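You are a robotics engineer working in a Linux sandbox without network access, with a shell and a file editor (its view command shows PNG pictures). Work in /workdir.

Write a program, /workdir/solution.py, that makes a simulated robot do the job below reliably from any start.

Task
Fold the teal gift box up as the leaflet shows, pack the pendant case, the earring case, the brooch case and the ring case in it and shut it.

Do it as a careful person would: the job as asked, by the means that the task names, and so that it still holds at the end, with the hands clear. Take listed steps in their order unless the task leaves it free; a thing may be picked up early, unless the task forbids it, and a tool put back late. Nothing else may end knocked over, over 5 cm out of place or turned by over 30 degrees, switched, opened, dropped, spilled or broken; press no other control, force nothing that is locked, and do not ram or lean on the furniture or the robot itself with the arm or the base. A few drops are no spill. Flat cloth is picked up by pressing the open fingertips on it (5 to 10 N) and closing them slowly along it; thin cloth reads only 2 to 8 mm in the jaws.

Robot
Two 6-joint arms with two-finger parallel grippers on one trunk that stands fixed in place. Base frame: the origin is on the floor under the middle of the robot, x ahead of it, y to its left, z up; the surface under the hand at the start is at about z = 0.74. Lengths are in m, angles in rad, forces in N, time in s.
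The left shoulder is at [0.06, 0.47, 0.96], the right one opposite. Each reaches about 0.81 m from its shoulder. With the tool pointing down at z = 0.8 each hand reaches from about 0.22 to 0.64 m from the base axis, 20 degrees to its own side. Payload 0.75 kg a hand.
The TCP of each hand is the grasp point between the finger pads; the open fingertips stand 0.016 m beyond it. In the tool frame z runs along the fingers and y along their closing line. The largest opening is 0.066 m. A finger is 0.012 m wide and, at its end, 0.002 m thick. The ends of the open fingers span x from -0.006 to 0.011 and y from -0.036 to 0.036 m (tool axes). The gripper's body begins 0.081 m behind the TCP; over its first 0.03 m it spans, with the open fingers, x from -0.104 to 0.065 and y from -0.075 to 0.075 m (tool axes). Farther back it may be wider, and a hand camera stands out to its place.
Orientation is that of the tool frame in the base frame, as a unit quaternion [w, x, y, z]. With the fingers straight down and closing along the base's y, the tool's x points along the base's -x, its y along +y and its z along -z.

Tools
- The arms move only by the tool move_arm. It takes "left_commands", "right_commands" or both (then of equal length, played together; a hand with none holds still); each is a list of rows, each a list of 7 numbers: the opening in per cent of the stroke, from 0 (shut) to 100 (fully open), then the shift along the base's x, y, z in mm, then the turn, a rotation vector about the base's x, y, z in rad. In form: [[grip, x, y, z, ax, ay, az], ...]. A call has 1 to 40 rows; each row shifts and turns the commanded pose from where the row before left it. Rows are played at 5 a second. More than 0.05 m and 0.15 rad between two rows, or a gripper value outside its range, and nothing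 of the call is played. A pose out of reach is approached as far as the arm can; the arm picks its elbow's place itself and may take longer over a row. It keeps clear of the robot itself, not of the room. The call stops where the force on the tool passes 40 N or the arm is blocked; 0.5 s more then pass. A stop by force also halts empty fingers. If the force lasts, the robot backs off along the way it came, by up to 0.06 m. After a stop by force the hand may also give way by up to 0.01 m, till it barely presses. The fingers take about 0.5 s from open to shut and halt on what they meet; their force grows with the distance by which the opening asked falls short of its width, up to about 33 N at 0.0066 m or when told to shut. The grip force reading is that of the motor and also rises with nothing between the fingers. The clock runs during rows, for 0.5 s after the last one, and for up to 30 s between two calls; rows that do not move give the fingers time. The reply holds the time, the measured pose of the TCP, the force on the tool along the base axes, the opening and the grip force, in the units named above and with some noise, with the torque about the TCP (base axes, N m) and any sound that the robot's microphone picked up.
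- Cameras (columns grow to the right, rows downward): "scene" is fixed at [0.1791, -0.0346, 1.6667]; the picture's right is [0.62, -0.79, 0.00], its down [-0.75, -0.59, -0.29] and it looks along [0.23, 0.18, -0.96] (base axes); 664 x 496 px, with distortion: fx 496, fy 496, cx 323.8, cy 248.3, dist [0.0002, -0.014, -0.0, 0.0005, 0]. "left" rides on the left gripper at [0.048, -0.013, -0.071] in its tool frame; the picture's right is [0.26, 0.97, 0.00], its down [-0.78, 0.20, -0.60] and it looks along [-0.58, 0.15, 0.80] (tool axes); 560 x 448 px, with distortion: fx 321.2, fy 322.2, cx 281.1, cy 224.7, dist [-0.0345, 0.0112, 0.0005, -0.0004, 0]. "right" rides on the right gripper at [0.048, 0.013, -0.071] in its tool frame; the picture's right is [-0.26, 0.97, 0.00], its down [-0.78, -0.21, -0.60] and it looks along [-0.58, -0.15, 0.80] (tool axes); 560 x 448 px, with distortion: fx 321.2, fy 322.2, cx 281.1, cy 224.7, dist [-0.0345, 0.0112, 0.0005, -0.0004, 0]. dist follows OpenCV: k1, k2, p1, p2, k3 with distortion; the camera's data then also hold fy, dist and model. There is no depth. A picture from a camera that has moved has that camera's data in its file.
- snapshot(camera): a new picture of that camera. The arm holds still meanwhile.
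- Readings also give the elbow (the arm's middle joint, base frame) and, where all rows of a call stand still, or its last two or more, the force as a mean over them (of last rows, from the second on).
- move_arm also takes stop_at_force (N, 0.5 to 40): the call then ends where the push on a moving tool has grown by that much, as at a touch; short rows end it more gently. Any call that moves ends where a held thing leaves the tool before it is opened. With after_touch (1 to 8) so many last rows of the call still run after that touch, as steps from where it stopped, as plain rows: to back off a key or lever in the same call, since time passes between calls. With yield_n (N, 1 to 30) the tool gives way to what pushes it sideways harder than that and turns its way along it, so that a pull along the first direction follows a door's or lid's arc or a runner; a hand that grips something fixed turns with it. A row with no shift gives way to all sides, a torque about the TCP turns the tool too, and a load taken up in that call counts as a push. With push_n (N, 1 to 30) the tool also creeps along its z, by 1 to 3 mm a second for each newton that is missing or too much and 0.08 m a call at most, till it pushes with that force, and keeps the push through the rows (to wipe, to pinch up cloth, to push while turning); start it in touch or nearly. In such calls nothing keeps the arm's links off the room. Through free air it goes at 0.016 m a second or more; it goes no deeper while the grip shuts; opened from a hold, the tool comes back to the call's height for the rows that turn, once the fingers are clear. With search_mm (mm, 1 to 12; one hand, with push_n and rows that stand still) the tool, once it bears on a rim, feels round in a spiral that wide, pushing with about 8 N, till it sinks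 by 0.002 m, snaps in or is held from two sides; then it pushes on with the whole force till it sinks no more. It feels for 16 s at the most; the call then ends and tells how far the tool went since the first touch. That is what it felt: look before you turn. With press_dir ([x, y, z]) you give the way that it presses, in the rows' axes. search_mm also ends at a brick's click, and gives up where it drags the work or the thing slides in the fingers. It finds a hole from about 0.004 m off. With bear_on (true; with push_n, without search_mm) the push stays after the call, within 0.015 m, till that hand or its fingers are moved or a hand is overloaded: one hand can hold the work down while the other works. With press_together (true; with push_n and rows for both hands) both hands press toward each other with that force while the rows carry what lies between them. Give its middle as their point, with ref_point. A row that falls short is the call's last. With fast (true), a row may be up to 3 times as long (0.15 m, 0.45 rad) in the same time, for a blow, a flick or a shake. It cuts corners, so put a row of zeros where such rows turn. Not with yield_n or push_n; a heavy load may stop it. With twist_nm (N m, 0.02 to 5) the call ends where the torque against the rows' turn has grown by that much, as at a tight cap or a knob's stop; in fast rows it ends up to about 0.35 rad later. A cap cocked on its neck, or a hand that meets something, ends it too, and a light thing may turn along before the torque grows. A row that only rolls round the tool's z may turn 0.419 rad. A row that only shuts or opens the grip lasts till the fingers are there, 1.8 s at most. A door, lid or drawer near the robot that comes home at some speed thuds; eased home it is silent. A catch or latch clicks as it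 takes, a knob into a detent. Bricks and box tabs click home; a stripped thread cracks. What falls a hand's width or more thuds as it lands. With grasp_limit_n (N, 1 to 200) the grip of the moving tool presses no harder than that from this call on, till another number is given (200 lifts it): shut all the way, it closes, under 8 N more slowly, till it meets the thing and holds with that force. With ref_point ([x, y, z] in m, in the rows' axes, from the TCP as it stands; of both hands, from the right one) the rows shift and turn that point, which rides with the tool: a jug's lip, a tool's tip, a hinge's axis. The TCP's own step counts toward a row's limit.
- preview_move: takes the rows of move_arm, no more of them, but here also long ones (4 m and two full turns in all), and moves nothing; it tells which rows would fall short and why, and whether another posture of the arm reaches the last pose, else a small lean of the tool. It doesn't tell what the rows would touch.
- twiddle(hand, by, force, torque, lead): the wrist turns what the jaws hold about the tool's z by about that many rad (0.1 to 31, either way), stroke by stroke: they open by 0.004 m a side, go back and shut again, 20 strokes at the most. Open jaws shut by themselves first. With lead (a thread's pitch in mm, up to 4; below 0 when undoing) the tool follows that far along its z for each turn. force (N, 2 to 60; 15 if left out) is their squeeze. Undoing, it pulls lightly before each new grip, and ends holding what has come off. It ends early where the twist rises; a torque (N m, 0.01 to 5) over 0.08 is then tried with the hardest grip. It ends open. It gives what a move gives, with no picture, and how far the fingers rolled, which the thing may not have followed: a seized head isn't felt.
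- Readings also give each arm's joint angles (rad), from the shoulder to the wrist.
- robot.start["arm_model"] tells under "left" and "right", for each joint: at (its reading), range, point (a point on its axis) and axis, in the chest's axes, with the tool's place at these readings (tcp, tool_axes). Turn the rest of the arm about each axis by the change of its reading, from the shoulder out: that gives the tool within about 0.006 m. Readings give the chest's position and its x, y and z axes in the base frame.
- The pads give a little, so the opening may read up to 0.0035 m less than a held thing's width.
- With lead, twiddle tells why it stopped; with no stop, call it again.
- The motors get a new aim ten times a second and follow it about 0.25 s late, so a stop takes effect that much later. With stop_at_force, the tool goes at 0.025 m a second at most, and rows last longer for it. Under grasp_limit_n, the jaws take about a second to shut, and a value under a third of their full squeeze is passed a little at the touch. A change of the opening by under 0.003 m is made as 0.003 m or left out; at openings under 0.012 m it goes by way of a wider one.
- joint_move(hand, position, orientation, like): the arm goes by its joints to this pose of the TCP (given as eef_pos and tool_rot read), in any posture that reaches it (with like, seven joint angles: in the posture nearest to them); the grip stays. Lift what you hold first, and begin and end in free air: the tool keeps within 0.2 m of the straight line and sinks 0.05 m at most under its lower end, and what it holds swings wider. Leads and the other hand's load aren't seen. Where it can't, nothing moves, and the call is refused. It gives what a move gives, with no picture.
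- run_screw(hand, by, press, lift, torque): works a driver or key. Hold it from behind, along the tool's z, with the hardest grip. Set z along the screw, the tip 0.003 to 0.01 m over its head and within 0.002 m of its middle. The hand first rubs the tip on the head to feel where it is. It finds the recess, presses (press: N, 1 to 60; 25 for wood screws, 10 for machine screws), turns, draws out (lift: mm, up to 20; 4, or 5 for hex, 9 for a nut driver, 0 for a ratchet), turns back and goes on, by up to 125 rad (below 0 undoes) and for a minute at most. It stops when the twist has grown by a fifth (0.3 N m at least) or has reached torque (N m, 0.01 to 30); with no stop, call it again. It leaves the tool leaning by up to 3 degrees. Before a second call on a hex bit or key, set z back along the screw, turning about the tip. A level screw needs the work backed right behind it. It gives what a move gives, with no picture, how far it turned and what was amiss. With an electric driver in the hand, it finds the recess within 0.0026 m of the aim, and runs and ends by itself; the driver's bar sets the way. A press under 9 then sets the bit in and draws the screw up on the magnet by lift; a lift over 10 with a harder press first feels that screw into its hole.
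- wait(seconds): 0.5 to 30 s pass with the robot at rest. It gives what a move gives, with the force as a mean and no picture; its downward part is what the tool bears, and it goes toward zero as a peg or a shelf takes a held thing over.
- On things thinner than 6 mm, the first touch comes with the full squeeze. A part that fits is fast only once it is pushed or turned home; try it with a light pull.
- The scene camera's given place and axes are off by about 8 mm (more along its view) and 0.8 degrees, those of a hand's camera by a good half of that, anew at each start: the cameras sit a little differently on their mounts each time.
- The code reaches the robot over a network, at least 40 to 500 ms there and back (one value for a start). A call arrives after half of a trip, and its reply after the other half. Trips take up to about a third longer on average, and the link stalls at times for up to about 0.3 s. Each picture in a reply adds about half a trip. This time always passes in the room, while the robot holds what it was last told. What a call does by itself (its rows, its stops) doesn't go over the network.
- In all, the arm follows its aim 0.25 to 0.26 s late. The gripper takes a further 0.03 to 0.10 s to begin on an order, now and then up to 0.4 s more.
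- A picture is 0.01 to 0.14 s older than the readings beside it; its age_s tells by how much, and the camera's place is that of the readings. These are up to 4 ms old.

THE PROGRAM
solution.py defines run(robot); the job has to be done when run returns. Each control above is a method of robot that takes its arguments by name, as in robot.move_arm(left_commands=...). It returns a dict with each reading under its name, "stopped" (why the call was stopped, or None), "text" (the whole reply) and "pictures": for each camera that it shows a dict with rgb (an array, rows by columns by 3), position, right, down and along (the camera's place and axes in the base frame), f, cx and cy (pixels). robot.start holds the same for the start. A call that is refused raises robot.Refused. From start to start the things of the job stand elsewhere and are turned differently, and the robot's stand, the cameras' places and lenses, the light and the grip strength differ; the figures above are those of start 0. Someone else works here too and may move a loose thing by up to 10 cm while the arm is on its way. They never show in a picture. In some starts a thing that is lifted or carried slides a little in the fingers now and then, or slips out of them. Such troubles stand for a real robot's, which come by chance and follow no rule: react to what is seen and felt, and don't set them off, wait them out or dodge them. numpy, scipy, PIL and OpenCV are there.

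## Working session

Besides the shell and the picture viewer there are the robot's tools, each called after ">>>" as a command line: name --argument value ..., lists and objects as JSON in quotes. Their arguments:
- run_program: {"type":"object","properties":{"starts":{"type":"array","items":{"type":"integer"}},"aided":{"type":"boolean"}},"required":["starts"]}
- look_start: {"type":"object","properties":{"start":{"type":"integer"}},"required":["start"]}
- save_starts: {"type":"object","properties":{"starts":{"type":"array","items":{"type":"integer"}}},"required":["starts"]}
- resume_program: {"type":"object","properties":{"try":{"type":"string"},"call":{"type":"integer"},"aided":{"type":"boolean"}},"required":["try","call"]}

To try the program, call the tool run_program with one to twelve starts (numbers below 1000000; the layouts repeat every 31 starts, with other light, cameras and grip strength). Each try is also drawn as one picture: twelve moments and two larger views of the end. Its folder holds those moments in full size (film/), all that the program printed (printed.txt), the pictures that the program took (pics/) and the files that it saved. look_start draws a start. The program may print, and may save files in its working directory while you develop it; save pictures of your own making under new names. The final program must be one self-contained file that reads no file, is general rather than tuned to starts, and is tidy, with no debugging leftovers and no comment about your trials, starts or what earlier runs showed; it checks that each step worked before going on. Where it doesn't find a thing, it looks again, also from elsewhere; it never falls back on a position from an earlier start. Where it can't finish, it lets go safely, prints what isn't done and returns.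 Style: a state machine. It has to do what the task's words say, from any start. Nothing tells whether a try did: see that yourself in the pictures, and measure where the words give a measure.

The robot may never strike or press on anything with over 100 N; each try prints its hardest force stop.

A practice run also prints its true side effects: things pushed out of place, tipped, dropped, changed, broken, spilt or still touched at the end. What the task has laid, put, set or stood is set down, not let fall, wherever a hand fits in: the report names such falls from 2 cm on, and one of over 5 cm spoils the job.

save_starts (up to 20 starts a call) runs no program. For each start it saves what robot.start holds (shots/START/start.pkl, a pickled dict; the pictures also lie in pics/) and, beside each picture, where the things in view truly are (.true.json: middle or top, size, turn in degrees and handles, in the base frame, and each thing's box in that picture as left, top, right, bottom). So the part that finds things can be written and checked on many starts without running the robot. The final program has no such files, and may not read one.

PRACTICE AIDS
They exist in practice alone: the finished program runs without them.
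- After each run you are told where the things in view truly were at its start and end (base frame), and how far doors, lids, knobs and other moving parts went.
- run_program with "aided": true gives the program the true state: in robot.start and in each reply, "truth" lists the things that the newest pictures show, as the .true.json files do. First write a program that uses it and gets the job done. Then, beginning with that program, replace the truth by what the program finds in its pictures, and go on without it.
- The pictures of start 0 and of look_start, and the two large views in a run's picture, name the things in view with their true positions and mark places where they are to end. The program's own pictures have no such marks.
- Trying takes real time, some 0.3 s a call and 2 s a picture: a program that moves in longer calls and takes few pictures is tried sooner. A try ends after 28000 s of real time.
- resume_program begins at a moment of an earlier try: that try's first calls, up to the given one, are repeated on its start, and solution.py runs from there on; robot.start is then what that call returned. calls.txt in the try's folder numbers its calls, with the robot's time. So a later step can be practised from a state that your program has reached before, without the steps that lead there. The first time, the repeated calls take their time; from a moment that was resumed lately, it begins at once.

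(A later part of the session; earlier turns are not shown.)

View /workdir/v1.png

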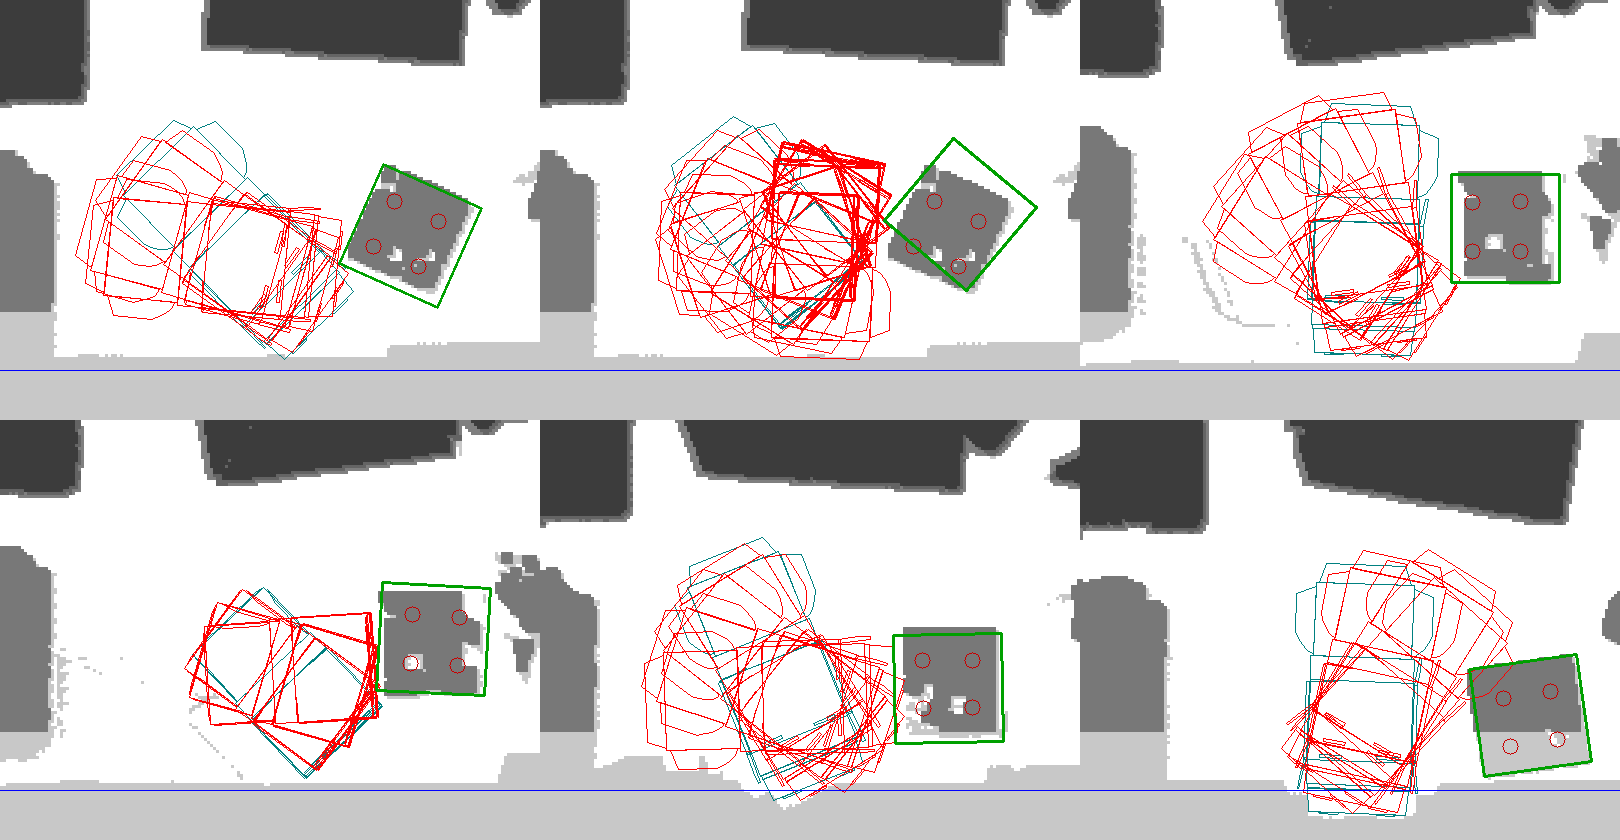

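```bash
cd /workdir; wc -l src/*.py; cat src/a_geom.py src/c_motion.py
```

```text
   349 src/a_geom.py
   461 src/b_vision.py
   301 src/c_motion.py
   336 src/d_plan.py
   264 src/e_strokes.py
   262 src/f_acts.py
   461 src/g_steps.py
   160 src/h_job.py
  2594 total
import re
from collections import Counter, defaultdict, namedtuple
from contextlib import suppress
from functools import partial
from itertools import combinations, product

import cv2
import numpy as np
from scipy.ndimage import binary_dilation, map_coordinates
from scipy.spatial import ConvexHull, cKDTree
from scipy.spatial.distance import cdist
from scipy.spatial.transform import Rotation

MM = 0.001
DEG = np.pi / 180
TABLE_Z = 0.74
EX, EY, EZ = np.eye(3)
DOWN = np.diag([-1.0, 1.0, -1.0])          # fingers straight down, closing along y


# ---------------------------------------------------------------- rigid frames

def unit(v):
    v = np.asarray(v, float)
    return v / np.linalg.norm(v, axis=-1, keepdims=True)


def radial(angle):
    return np.array([np.cos(angle), np.sin(angle), 0.0])


def turn(rotvec):
    return cv2.Rodrigues(np.asarray(rotvec, float))[0]


def rotvec_of(rot):
    return Rotation.from_matrix(rot).as_rotvec()


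def frame(rot=None, pos=(0, 0, 0)):
    out = np.eye(4)
    if rot is not None:
        out[:3, :3] = rot
    out[:3, 3] = pos
    return out


def inverse(pose):
    return frame(pose[:3, :3].T, -pose[:3, :3].T @ pose[:3, 3])


def carry(pose, points):
    return np.asarray(points, float) @ pose[:3, :3].T + pose[:3, 3]


def placed(place):
    """The frame of a thing on the table at (x, y, yaw), or of each of many."""
    place = np.asarray(place, float)
    out = np.zeros(place.shape[:-1] + (4, 4)) + frame(pos=(0, 0, TABLE_Z))
    out[..., :2, 3] = place[..., :2]
    out[..., 0, 0] = out[..., 1, 1] = np.cos(place[..., 2])
    out[..., 1, 0], out[..., 0, 1] = np.sin(place[..., 2]), -np.sin(place[..., 2])
    return out


def place_of(pose):
    return np.array([*pose[:2, 3], np.arctan2(pose[1, 0], pose[0, 0])])


def spread_over(frames, points):
    """Points of one frame, for each of many places of that frame."""
    return points @ np.swapaxes(frames[:, :3, :3], 1, 2) + frames[:, None, :3, 3]


def swing(point, rotvec):
    """The motion that turns about an axis through a point."""
    rot = turn(rotvec)
    return frame(rot, point - rot @ point)


def shifted(pose, shift):
    return frame(pose[:3, :3], pose[:3, 3] + shift)


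def between(a, b, share):
    rot = turn(share * rotvec_of(b[:3, :3] @ a[:3, :3].T)) @ a[:3, :3]
    return frame(rot, a[:3, 3] + share * (b[:3, 3] - a[:3, 3]))


def gap(a, b):
    """Distance and angle from one pose to another."""
    return np.linalg.norm(b[:3, 3] - a[:3, 3]), np.linalg.norm(rotvec_of(b[:3, :3] @ a[:3, :3].T))


def wrap(angle):
    return (angle + np.pi) % (2 * np.pi) - np.pi


# ---------------------------------------------------------------- the arms

class Chain:
    """Kinematics of one arm, with the small errors that set it apart from its readings.

    The errors are: six joint offsets, a shift of the shoulder, two link lengths and two sags.
    """

    ERRORS = np.array([0.03] * 6 + [0.003] * 3 + [0.001] * 2 + [0.0005] * 2)
    UPPER = np.array([0.05955, 0.0, 0.3])
    FORE, HAND, REACH = 0.3, 0.1998, 0.597
    EASY = np.array([-3.054, -1.815, 0.4, -3.054, 0.15, -3.054])
    HIGH = np.array([3.054, 1.221, 3.106, 3.054, 2.199, 3.054])

    def __init__(self, side):
        self.sign = -1 if side == "left" else 1
        self.shoulder = np.array([0.06, -0.47 * self.sign, 0.96])

    def links(self, q, errors=None):
        """The tool's pose, the joints' axes and a point on each of them."""
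        shoulder, upper, fore, s = self.shoulder, self.UPPER, self.FORE, self.sign
        if errors is not None:
            q = q + errors[:6]
            q[1:3] += errors[11:13] * self.weight_torques(q)
            shoulder, upper, fore = shoulder + errors[6:9], upper + errors[9] * EZ, fore + errors[10]
        waist = turn(s * q[0] * EZ)
        elbow = shoulder + waist @ turn(q[1] * EY) @ upper
        arm = waist @ turn((q[1] + q[2]) * EY)
        wrist = elbow + fore * arm[:, 2]
        rolled = arm @ turn(s * q[3] * EZ)
        tool = rolled @ turn(q[4] * EY) @ turn(s * q[5] * EZ)
        axes = np.array([s * EZ, waist[:, 1], waist[:, 1], s * arm[:, 2], rolled[:, 1], s * tool[:, 2]])
        points = np.array([shoulder, shoulder, elbow, wrist, wrist, wrist])
        return frame(tool, wrist + self.HAND * tool[:, 2]), axes, points

    def pose(self, q, errors=None):
        return self.links(q, errors)[0]

    def weight_torques(self, q):
        """Roughly what the arm's own weight puts on shoulder and elbow, in N m."""
        upper = 0.05955 * np.cos(q[1]) + 0.3 * np.sin(q[1])
        slope = q[1] + q[2]
        hand = np.sin(slope) * np.cos(q[4]) + np.cos(slope) * np.sin(q[4]) * np.cos(q[3])
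        elbow = 3.6 * np.sin(slope) + 0.58 * hand
        return np.array([21.2 * upper + elbow, elbow])

    def joints(self, pose, errors=None):
        """The joint readings at which the tool has this pose (or each of many); NaN where it is out of reach."""
        q, aim = self._solve(pose), pose
        for _ in range(3 if errors is not None else 0):
            if np.isfinite(q).all():
                aim = aim @ inverse(self.pose(q, errors)) @ pose
                q = self._solve(aim)
        return q

    def _solve(self, pose):
        x, y, z = np.moveaxis(pose[..., :3, 3] - self.HAND * pose[..., :3, 2] - self.shoulder, -1, 0)
        upper, crank = np.linalg.norm(self.UPPER), np.arctan2(self.UPPER[0], self.UPPER[2])
        cos_bend = (x * x + y * y + z * z - upper ** 2 - self.FORE ** 2) / (2 * upper * self.FORE)
        bend, heading = np.arccos(np.where(abs(cos_bend) <= 1, cos_bend, np.nan)), np.arctan2(y, x)
        lean = np.arctan2(np.hypot(x, y), z) - np.arctan2(self.FORE * np.sin(bend), upper + self.FORE * cos_bend)
        cos, sin = (f(np.stack([heading, lean + bend]))[..., None] for f in (np.cos, np.sin))
        out = cos[0] * pose[..., 0, :3] + sin[0] * pose[..., 1, :3]
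        across = cos[0] * pose[..., 1, :3] - sin[0] * pose[..., 0, :3]
        under, along = cos[1] * out - sin[1] * pose[..., 2, :3], sin[1] * out + cos[1] * pose[..., 2, :3]
        s = self.sign
        return np.stack([s * heading, lean - crank, bend + crank, s * np.arctan2(across[..., 2], under[..., 2]),
                         np.arccos(np.clip(along[..., 2], -1, 1)), s * np.arctan2(along[..., 1], -along[..., 0])], -1)

    def room(self, q):
        """How far a posture (or each of many) is from the joint limits, a stretched elbow and a straight wrist."""
        return np.nan_to_num(np.minimum(q - self.EASY, self.HIGH - q).min(axis=-1), nan=-1.0)

    def allows(self, path, margin=0.03):
        """Whether the arm can pass through these postures, if only just."""
        return np.all((path > self.EASY - (0, 0, 0.13, 0, 0.13, 0) + margin) & (path < self.HIGH - margin))


STROKE = 0.066
TIP = np.array([4.0, 0.0, 16.0]) * MM      # the middle of the shut fingertips in the tool frame


def finger_hull(side, opening):
    """Corners of one finger in the tool frame; side is +1 or -1 along the closing line."""
    rings = [(16, -1, 9, 0, 2), (-36, -22, 21, 5, 23), (-58, -29, 32, 7, 26), (-75, -22, 24, 7, 26)]
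    return np.array([(x * MM, side * (opening / 2 + y * MM), z * MM)
                     for z, x0, x1, y0, y1 in rings for x in (x0, x1) for y in (y0, y1)])


def block(x0, x1, y0, y1, z0, z1):
    return np.array([(x, y, z) for x in (x0, x1) for y in (y0, y1) for z in (z0, z1)]) * MM


PALM = [block(-35, 32, -76, 76, -110, -74), block(-32, 32, -30, 30, -200, -110),
        block(-106, -30, -24, 24, -135, -80), block(30, 66, -26, 26, -100, -62)]
PLATFORM = block(-100, 182, -600, 600, 700, 824)


# ---------------------------------------------------------------- the box
# Box frame: origin under the middle of the floor, x to the right side, y to the lid, z up.

CARD = 3.0 * MM


class Panel:
    """A flat piece of the blank: its hinge and its convex parts, as they lie before folding.

    A part is a list of corners in mm, anticlockwise. A third entry marks an edge that is not a cut.
    """

    def __init__(self, parent, pivot, axis, *parts, holes=()):
        self.parent = parent
        self.pivot = np.array([pivot[0] * MM, pivot[1] * MM, CARD / 2])
        self.axis = np.array([axis[0], axis[1], 0.0])
        self.parts, self.holes = parts, holes


def mirrored(part):
    marks = [corner[2:] for corner in part]
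    return [(-part[i][0], part[i][1], *marks[i - 1]) for i in reversed(range(len(part)))]


def blank_panels():
    slot = [(29, -62.2), (65.6, -62.2), (65.6, -57.5), (29, -57.5)]
    tab = [(32, -155.8), (63, -155.8), (64.5, -152.9, 1), (30.5, -152.9)]
    panels = {
        "floor": Panel(None, (0, 0), (0, 0), [(-86.4, -66.6, 1), (86.4, -66.6, 1), (86.4, 66.6, 1), (-86.4, 66.6, 1)],
                       holes=(slot, mirrored(slot))),
        "front": Panel("floor", (0, -66.6), (-1, 0),
                       [(-86.8, -106.7, 1), (86.8, -106.7), (86.8, -66.6, 1), (-86.8, -66.6)]),
        "top": Panel("front", (0, -106.7), (-1, 0),
                     [(-85, -113.5, 1), (85, -113.5), (85, -106.7, 1), (-85, -106.7)]),
        "inner": Panel("top", (0, -113.5), (-1, 0),
                       [(-80.6, -152.9), (80.6, -152.9), (83.7, -113.5, 1), (-83.7, -113.5)], tab, mirrored(tab)),
        "back": Panel("floor", (0, 66.6), (1, 0), [(-86.6, 66.6, 1), (86.6, 66.6), (86.6, 106.8, 1), (-86.6, 106.8)]),
        "lid": Panel("back", (0, 106.8), (1, 0),
                     [(-81.8, 106.8, 1), (81.8, 106.8, 1), (81.8, 230.1, 1), (-81.8, 230.1, 1)]),
        "flap": Panel("lid", (0, 230.1), (1, 0), [(-77.3, 230.1, 1), (77.3, 230.1), (65.9, 261.6), (-65.9, 261.6)]),
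    }
    side = [(86.4, -66), (126.5, -66), (126.5, 63.2), (86.4, 63.2, 1)]
    front_ear = [(89.5, -116.6), (114.4, -116.6), (124.5, -96.6), (124.5, -63.2, 1), (89.5, -63.2)]
    back_ear = [(89.5, 63.2, 1), (124.5, 63.2), (124.5, 89.8), (114.6, 109.5), (89.5, 109.5)]
    wing = [(81.8, 111), (88, 112.3), (95, 116.5), (102, 124.5), (108.3, 135), (114, 147), (114, 210.6),
            (81.8, 223.2, 1)]
    for name, s, copy in (("right", 1, list), ("left", -1, mirrored)):
        panels[name + " side"] = Panel("floor", (s * 86.4, 0), (0, -s), copy(side))
        panels[name + " front ear"] = Panel(name + " side", (0, -63.2), (-1, 0), copy(front_ear))
        panels[name + " back ear"] = Panel(name + " side", (0, 63.2), (1, 0), copy(back_ear))
        panels[name + " wing"] = Panel("lid", (s * 81.8, 179), (0, -s), copy(wing))
    return panels


PANELS = blank_panels()
CREASES = [name for name in PANELS if name != "floor"]
LATCHED = {"front": 89.3, "top": 84, "inner": 96, "left side": 88.8, "right side": 88.8, "left front ear": 89.5,
           "right front ear": 89.5}        # the angles that the tabs hold, in degrees


def panel_frames(floor, angles):
    """For each panel, the motion from the flat blank to where it is now."""
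    frames = {"floor": floor}
    for name in CREASES:
        panel = PANELS[name]
        frames[name] = frames[panel.parent] @ swing(panel.pivot, panel.axis * angles.get(name, 0.0))
    return frames


def hinged_on(name):
    """The creases between the floor and this panel."""
    return [] if name == "floor" else hinged_on(PANELS[name].parent) + [name]


def borne_by(creases):
    """The panels that move with any of these creases."""
    return [name for name in CREASES if set(creases) & set(hinged_on(name))]


def with_top(angles):
    """These angles and that of the wall top, which is too narrow to see and goes with the inner wall's."""
    if "inner" not in angles:
        return angles
    return {**angles, "top": np.interp(angles["inner"] / DEG, (0, 30, 65, 98), (0, 15, 20, 81)) * DEG}


class Solid:
    """A convex slab of the blank as half-spaces, with points along its edges."""

    def __init__(self, panel, part, hole=False):
        self.panel = panel
        self.corners = np.array([corner[:2] for corner in part]) * MM
        ahead = np.roll(self.corners, -1, axis=0) - self.corners
        out = unit(np.c_[ahead[:, 1], -ahead[:, 0], np.zeros(len(part))])
        self.normals = np.r_[[EZ, -EZ], out]
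        self.offsets = np.r_[CARD + hole * 1e-4, 0.0, (out[:, :2] * self.corners).sum(axis=1)]
        self.teal = np.array([not hole] * 2 + [len(corner) > 2 for corner in part])
        self.vertices = np.array([(*corner, z) for z in (0, CARD) for corner in self.corners])
        points, tangents = [], []
        for start, step in zip(self.corners, ahead):
            length = np.linalg.norm(step)
            count = int((length - 3 * MM) / (4 * MM))
            for share in 0.5 + (np.arange(count) - (count - 1) / 2) * 4 * MM / length:
                for z in (CARD,) if hole else (0.0, CARD):
                    points.append((*(start + share * step), z))
                    tangents.append((*(step / length), 0.0))
        self.points, self.tangents = np.reshape(points, (-1, 3)), np.reshape(tangents, (-1, 3))
        spans = zip(self.corners.min(axis=0), self.corners.max(axis=0))
        grid = np.array([(*spot, 0) for spot in product(*(np.arange(low, high, 9 * MM)[1:] for low, high in spans))])
        grid = grid.reshape(-1, 3)
        within = grid[(grid @ self.normals.T <= self.offsets).all(axis=1)]
        self.cloud = np.r_[within, self.points[::4], self.vertices[:len(part)]] + CARD / 2 * EZ


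SOLIDS = ([Solid(name, part) for name, panel in PANELS.items() for part in panel.parts]
          + [Solid("floor", part, hole=True) for part in PANELS["floor"].holes])
OUTLINE_ENDS = np.cumsum([len(solid.corners) for solid in SOLIDS])[:-1]


def cast(frames, origin, rays, solids=SOLIDS):
    """For each ray: the depth of the first hit on the blank, and whether that spot is teal."""
    depth, teal = np.full(len(rays), np.inf), np.zeros(len(rays), bool)
    for solid in solids:
        pose = frames[solid.panel]
        normals = solid.normals @ pose[:3, :3].T
        slope = rays @ normals.T
        reach = (solid.offsets + normals @ (pose[:3, 3] - origin)) / np.where(abs(slope) < 1e-9, 1e-9, slope)
        entry = np.where(slope <= -1e-9, reach, -np.inf)
        first = entry.max(axis=1)
        hit = (first < np.where(slope > -1e-9, reach, np.inf).min(axis=1)) & (first > 0) & (first < depth)
        depth[hit], teal[hit] = first[hit], solid.teal[entry[hit].argmax(axis=1)]
    return depth, teal


# ---------------------------------------------------------------- the cases
# A case's frame: origin under its middle, x along its length.

CASES = {"pendant case": np.array([27, 20]) * MM, "earring case": np.array([23, 18]) * MM,
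         "brooch case": np.array([25, 18]) * MM, "ring case": np.array([18, 18]) * MM}       # half sizes
CASE_FOOT, CASE_TOP = 3.5 * MM, 20.5 * MM  # over the table, on the tray as on the floor of the box
< truncated lines 347-404 >
...lf.chain = side, chain
        self.q = self.goal = self.command = self.force = self.torque = None
        self.width = self.opening = STROKE
        self.heading, self.push = np.zeros(6), NO_PUSH
        self.trims = np.zeros((2, 6))

    def read(self, reply):
        w, x, y, z = reply[self.side + "_tool_rot"]
        q = self.chain.joints(frame(Rotation.from_quat([x, y, z, w]).as_matrix(), reply[self.side + "_eef_pos"]))
        rounded = np.delete(reply[self.side + "_joint angles"], 2)
        self.q = q if abs(q - rounded).max() < 0.01 else rounded
        self.width = reply[self.side + "_gripper_width"]
        self.force, self.torque = np.array(reply[self.side + "_ft_force"]), np.array(reply[self.side + "_ft_torque"])

    def lead(self):
        tool, axes, points = self.chain.links(self.goal)
        torques = np.cross(axes, carry(tool, TIP) - points) @ self.push
        weight = self.chain.weight_torques(self.goal)[0]
        sag = np.array([0, -3e-3 - 2.8e-3 * weight, -5.5e-3, 0, 0, 0])
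        heading = self.heading.copy()
        heading[1] = min(1, heading[1] + max(0, -self.push[2] / 6))      # bearing down, the shoulder never eases off
        trim = self.trims[0] + (heading + 1) / 2 * (self.trims[1] - self.trims[0])
        friction = self.PLAY + (0, 1.3e-3 * weight, 0, 0, 0, 0)
        return sag + heading * friction + trim + torques / self.STIFFNESS

    def row(self, goal, opening, push=NO_PUSH):
        """The row of move_arm that takes the joints to this goal, the fingertips pushing with this force."""
        self.heading = np.clip(self.heading + (goal - self.goal) / 0.002, -1, 1)
        self.goal, self.opening, self.push, before = goal, opening, push, self.command
        self.command = self.chain.pose(goal + self.lead())
        return np.r_[np.clip(100 * opening / STROKE, 0, 100), (self.command - before)[:3, 3] / MM,
                     rotvec_of(self.command[:3, :3] @ before[:3, :3].T)]

    def learn(self):
        """After a free move: put the miss of each joint down to its friction, and head for the goal."""
        miss = self.goal - self.q
        for way, trim in zip((-1, 1), self.trims):
            trim += np.where(self.heading * way > 0.9, np.clip(miss, -0.012, 0.012), 0)
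        self.trims = np.clip(self.trims, -0.025, 0.025)
        self.heading = np.where(abs(miss) > 0.0008, np.sign(miss), self.heading)


class Rig:
    """Both arms and the cameras. Poses here are true ones, as far as the belief knows the arms' errors."""

    ROW_SHIFT, ROW_TURN = 0.025, 0.095

    def __init__(self, robot):
        self.robot, self.belief, self.room = robot, Belief(), Room()
        self.hands = {side: Hand(side, chain) for side, chain in self.belief.chains.items()}
        self.sounds = ""
        self.holder = self.hold = None         # the hand that bears on the box, and the key with which it does
        self.lid_pressed = False
        self.tried = defaultdict(list)         # for each task, the arms and postures with which it was tried
        self.read(robot.start)

    def read(self, reply):
        self.sounds += str(reply.get("heard") or "")
        for hand in self.hands.values():
            hand.read(reply)

    def pose(self, side):
        return self.belief.tool(side, self.hands[side].q)

    def aim(self, side):
        return self.belief.tool(side, self.hands[side].goal)

    def solve(self, side, pose):
        return self.hands[side].chain.joints(pose, self.belief[side])

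    def anchor(self, side):
        """Make the arm's command known, by sending it to where it is."""
        hand = self.hands[side]
        hand.goal, hand.heading, hand.push = hand.q, np.zeros(6), NO_PUSH
        hand.command = hand.chain.pose(hand.goal + hand.lead())
        x, y, z, w = Rotation.from_matrix(hand.command[:3, :3]).as_quat().tolist()
        try:
            self.read(self.robot.joint_move(hand=side, position=hand.command[:3, 3].tolist(), orientation=[w, x, y, z],
                                            like=np.insert(hand.q, 2, 0).tolist()))
        except self.robot.Refused:             # it touches something, and a stop has left its command where it is
            hand.command = hand.chain.pose(hand.q)

    def play(self, tracks, **options):
        """Play lists of (joints, opening, push), one entry a row. Returns why it was stopped, if it was."""
        tracks = {side: track for side, track in tracks.items() if track}
        length = max(map(len, tracks.values()), default=0)
        if not length:
            return None
        rows = np.reshape([[self.hands[side].row(*track[min(i, len(track) - 1)]) for side, track in tracks.items()]
                           for i in range(length)], (length, len(tracks), 7))
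        shifts, turns = (np.linalg.norm(part, axis=2).max(axis=1) for part in (rows[..., 1:4], rows[..., 4:]))
        parts = np.maximum(shifts // 48, turns // 0.145).astype(int) + 1
        rows[..., 1:] /= parts[:, None, None]
        rows = np.repeat(rows, parts, axis=0)
        for first in range(0, len(rows), 40):
            reply = self.robot.move_arm(**{side + "_commands": rows[first:first + 40, i].tolist()
                                           for i, side in enumerate(tracks)}, **options)
            self.read(reply)
            if reply["stopped"] or "out of reach" in reply["text"]:
                for side in SIDES:
                    if side in tracks or f"({side} hand)" in str(reply["stopped"]):
                        self.anchor(side)
                left = re.search(r"row (\d+) \((\w+) hand\): the held thing left", reply["stopped"] or "")
                if left and left[2] in tracks and tracks[left[2]][-1][1] > 0:        # open fingers only brushed it
                    done = np.searchsorted(np.cumsum(parts), first + int(left[1]), side="right")
                    return self.play({side: track[min(done, len(track) - 1):] for side, track in tracks.items()}, **options)
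                return reply["stopped"] or "out of reach"
        return None

    def track(self, side, waypoints, speed=0.12, start=None):
        """Rows along straight lines through poses or keys."""
        hand, step, rows = self.hands[side], min(0.2 * speed, self.ROW_SHIFT), []
        last = start or Key(self.aim(side), hand.opening, hand.push)
        for waypoint in waypoints:
            key = waypoint if isinstance(waypoint, Key) else Key(waypoint, last.opening)
            distance, angle = gap(last.pose, key.pose)
            count = int(np.ceil(max(distance / step, angle / min(8 * step, self.ROW_TURN), key.opening != last.opening,
                                    np.linalg.norm(key.push - last.push) / 3) - 1e-3))
            for share in np.arange(1, count + 1) / max(count, 1):
                q = self.solve(side, between(last.pose, key.pose, share))
                if not hand.chain.allows(q, 0.0):
                    raise NoWay(f"the {side} hand cannot reach {key.pose[:3, 3].round(3)}")
                rows.append((q, last.opening + share * (key.opening - last.opening),
                             last.push + share * (key.push - last.push)))
            last = key
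        return rows

    def move_both(self, waypoints, speed):
        """Take each hand through its waypoints, so that they start and arrive together."""
        tracks = {side: self.track(side, points, speed) for side, points in waypoints.items()}
        length = max(1, *map(len, tracks.values()))
        for side, track in tracks.items():
            hand = self.hands[side]
            rows = np.array([np.r_[row] for row in [(hand.goal, hand.opening, hand.push)] + track])
            at = np.linspace(0, len(track), length + 1)[1:]
            rows = np.array([np.interp(at, np.arange(len(rows)), column) for column in rows.T]).T
            tracks[side] = [(row[:6], row[6], row[7:]) for row in rows]
        return self.play(tracks)

    def move(self, side, *waypoints, speed=0.12, **options):
        return self.play({side: self.track(side, waypoints, speed)}, **options)

    def glide(self, side, start, end):
        """Joints along a straight line between two poses, the hand spinning the way that its wrist allows."""
        (lean_a, spin_a), (lean_b, spin_b) = lean_and_spin(start), lean_and_spin(end)
        for spin in sorted(wrap(spin_b - spin_a) + np.array([0, -2, 2]) * np.pi, key=abs):
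            angle = np.hypot(spin, np.linalg.norm(lean_b - lean_a))
            count = int(max(gap(start, end)[0] / self.ROW_SHIFT, angle / self.ROW_TURN)) + 1
            path = [self.solve(side, frame(turn(lean_a + share * (lean_b - lean_a)) @ turn((spin_a + share * spin) * EZ)
                                           @ DOWN, start[:3, 3] + share * (end - start)[:3, 3]))
                    for share in np.linspace(0, 1, count + 1)]
            if self.hands[side].chain.allows(np.array(path[1:])) and abs(np.diff(path, axis=0)).max() < 0.6:
                return path[1:]
        return None

    def swivel(self, side, start, end):
        """Joints from one pose to another, each turning evenly and the shoulder lifting the hand where it would sink."""
        first, last = self.solve(side, start), self.solve(side, end)
        floor = min(hand_corners(pose, STROKE)[:, 2].min() for pose in (start, end)) - 0.01
        shares = np.linspace(0, 1, int(np.nan_to_num(abs(last - first).sum()) / 0.12) + 3)[1:, None]
        for lift in (0, 0.15, 0.3, 0.5):
            path = first + shares * (last - first) - lift * np.sin(np.pi * shares) * np.eye(6)[1]
            corners = np.array([hand_corners(self.belief.tool(side, q), STROKE) for q in np.nan_to_num(path)])
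            if self.hands[side].chain.allows(path) and corners[..., 2].min() > floor and self.room.hand_fits(corners).all():
                return list(path)
        return None

    def within_reach(self, side, pose):
        """The pose, drawn toward the shoulder if the arm would be stretched for it."""
        chain = self.hands[side].chain
        out = pose[:3, 3] - chain.HAND * pose[:3, 2] - chain.shoulder
        share = np.sqrt(max(chain.REACH ** 2 - out[2] ** 2, 0.01)) / np.hypot(*out[:2])
        return shifted(pose, min(share - 1, 0) * out * (1, 1, 0))

    def back_off(self, side, distance, opening=None):
        """Take any push off the fingers and draw them back along their own line."""
        pose, opening = self.aim(side), self.hands[side].opening if opening is None else opening
        self.move(side, Key(pose, opening), self.within_reach(side, shifted(pose, -distance * pose[:3, 2])))

    def rise(self, side):
        """Raise an arm at the shoulder and draw its elbow in, which it can do from any posture."""
        hand = self.hands[side]
        easy = np.clip(hand.goal, Chain.EASY + 0.05, Chain.HIGH - 0.05) - (0, 0.18, 0, 0, 0, 0)
        easy[1] -= (easy[2] - hand.goal[2]) / 2
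        self.play({side: [(q, hand.opening) for q in np.linspace(hand.goal, easy, 9)[1:]]})

    def crossing(self, side, start, end, margin):
        """Two poses over these, so high that the hand passes over all that lies between them."""
        way = np.linspace(start[:3, 3], end[:3, 3], 20)
        card = carry(self.belief.box(), card_points(self.belief.angles()))
        top = max(card[cdist(card[:, :2], way[:, :2]).min(axis=1) < 0.1, 2].max(initial=0),
                  TABLE_Z + max(0.042, self.room.at(self.room.heights, way).max()))
        droop = max(pose[2, 3] - hand_corners(pose, STROKE)[:, 2].min() for pose in (start, end))
        return [self.within_reach(side, shifted(pose, max(0, top + droop + margin - pose[2, 3]) * EZ))
                for pose in (start, end)]

    def balls(self, side, q, opening):
        """A hand and its forearm as balls."""
        elbow, wrist = self.hands[side].chain.links(q)[2][2:4]
        return np.r_[hand_balls(self.belief.tool(side, q), opening), np.c_[np.linspace(wrist, elbow, 6)[1:], [0.04] * 5]]

    def route(self, side, pose, opening=None, margin=0.025):
        """Rows that rise, cross over, keeping away from the other hand, and come down to a pose."""
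        hand, other = self.hands[side], self.hands[OTHER[side]]
        opening = hand.opening if opening is None else opening
        start, end = self.crossing(side, self.aim(side), pose, margin)
        middle, balls = between(start, end, 0.5), self.balls(other.side, other.goal, other.opening)
        away = unit((hand_balls(middle, 0).mean(axis=0) - balls[:-5].mean(axis=0))[:3] * (1, 1, 0)) + 0.4 * EZ
        ways = [[]] + [[self.within_reach(side, shifted(p, out * away)) for p in (start, end)] for out in (0.05, 0.1)]
        found = []
        for stops, leg in [*product(ways, [self.glide]), *product(ways + [[parking(side)]], [self.swivel])]:
            legs = [leg(side, a, b) for a, b in zip([start] + stops, stops + [end])]
            if None not in legs:
                path = sum(legs, [])
                found.append((min(balls_apart(self.balls(side, q, opening), balls) for q in path), path))
                if found[-1][0] > 0.005:
                    break
        if not found:
            raise NoWay(f"the {side} hand finds no way to {pose[:3, 3].round(3)}")
        return (self.track(side, [start]) + [(q, opening) for q in max(found, key=lambda way: way[0])[1]]
                + self.track(side, [pose], start=Key(end, opening)))

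    def travel(self, side, pose, opening=None, **way):
        stopped = self.play({side: self.route(side, pose, opening, **way)})
        if stopped:
            raise Trouble(f"the {side} arm was stopped on its way: {stopped}")

    def settle(self, side, tolerance=0.7 * MM, tries=3):
        """In free air: correct what friction has left between the tool and its aim."""
        hand = self.hands[side]
        for _ in range(tries):
            if gap(self.pose(side), self.aim(side))[0] < tolerance or np.linalg.norm(hand.force) > 12:
                break
            hand.learn()
            self.play({side: [(hand.goal, hand.opening)]})

    def bear(self, side, force):
        """Of a hand that pushes down: change its push until the force reads as much."""
        hand = self.hands[side]
        for _ in range(2):
            lack = np.clip(force - hand.force[2], -8, 8)
            if not -5 < lack < 3:
                self.move(side, Key(self.aim(side), hand.opening, hand.push - lack * EZ))

    def grip(self, side, opening, **options):
        """Move the fingers alone. Returns the width they come to."""
        hand = self.hands[side]
        self.play({side: [(hand.goal, opening, hand.push)]}, **options)
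        return hand.width

    def wait(self, seconds):
        self.read(self.robot.wait(seconds=seconds))

    def picture(self, camera, reply=None):
        reply = reply or self.robot.snapshot(camera=camera)
        return Picture(camera, reply["pictures"][camera], {side: hand.q for side, hand in self.hands.items()},
                       {side: hand.width for side, hand in self.hands.items()})
```

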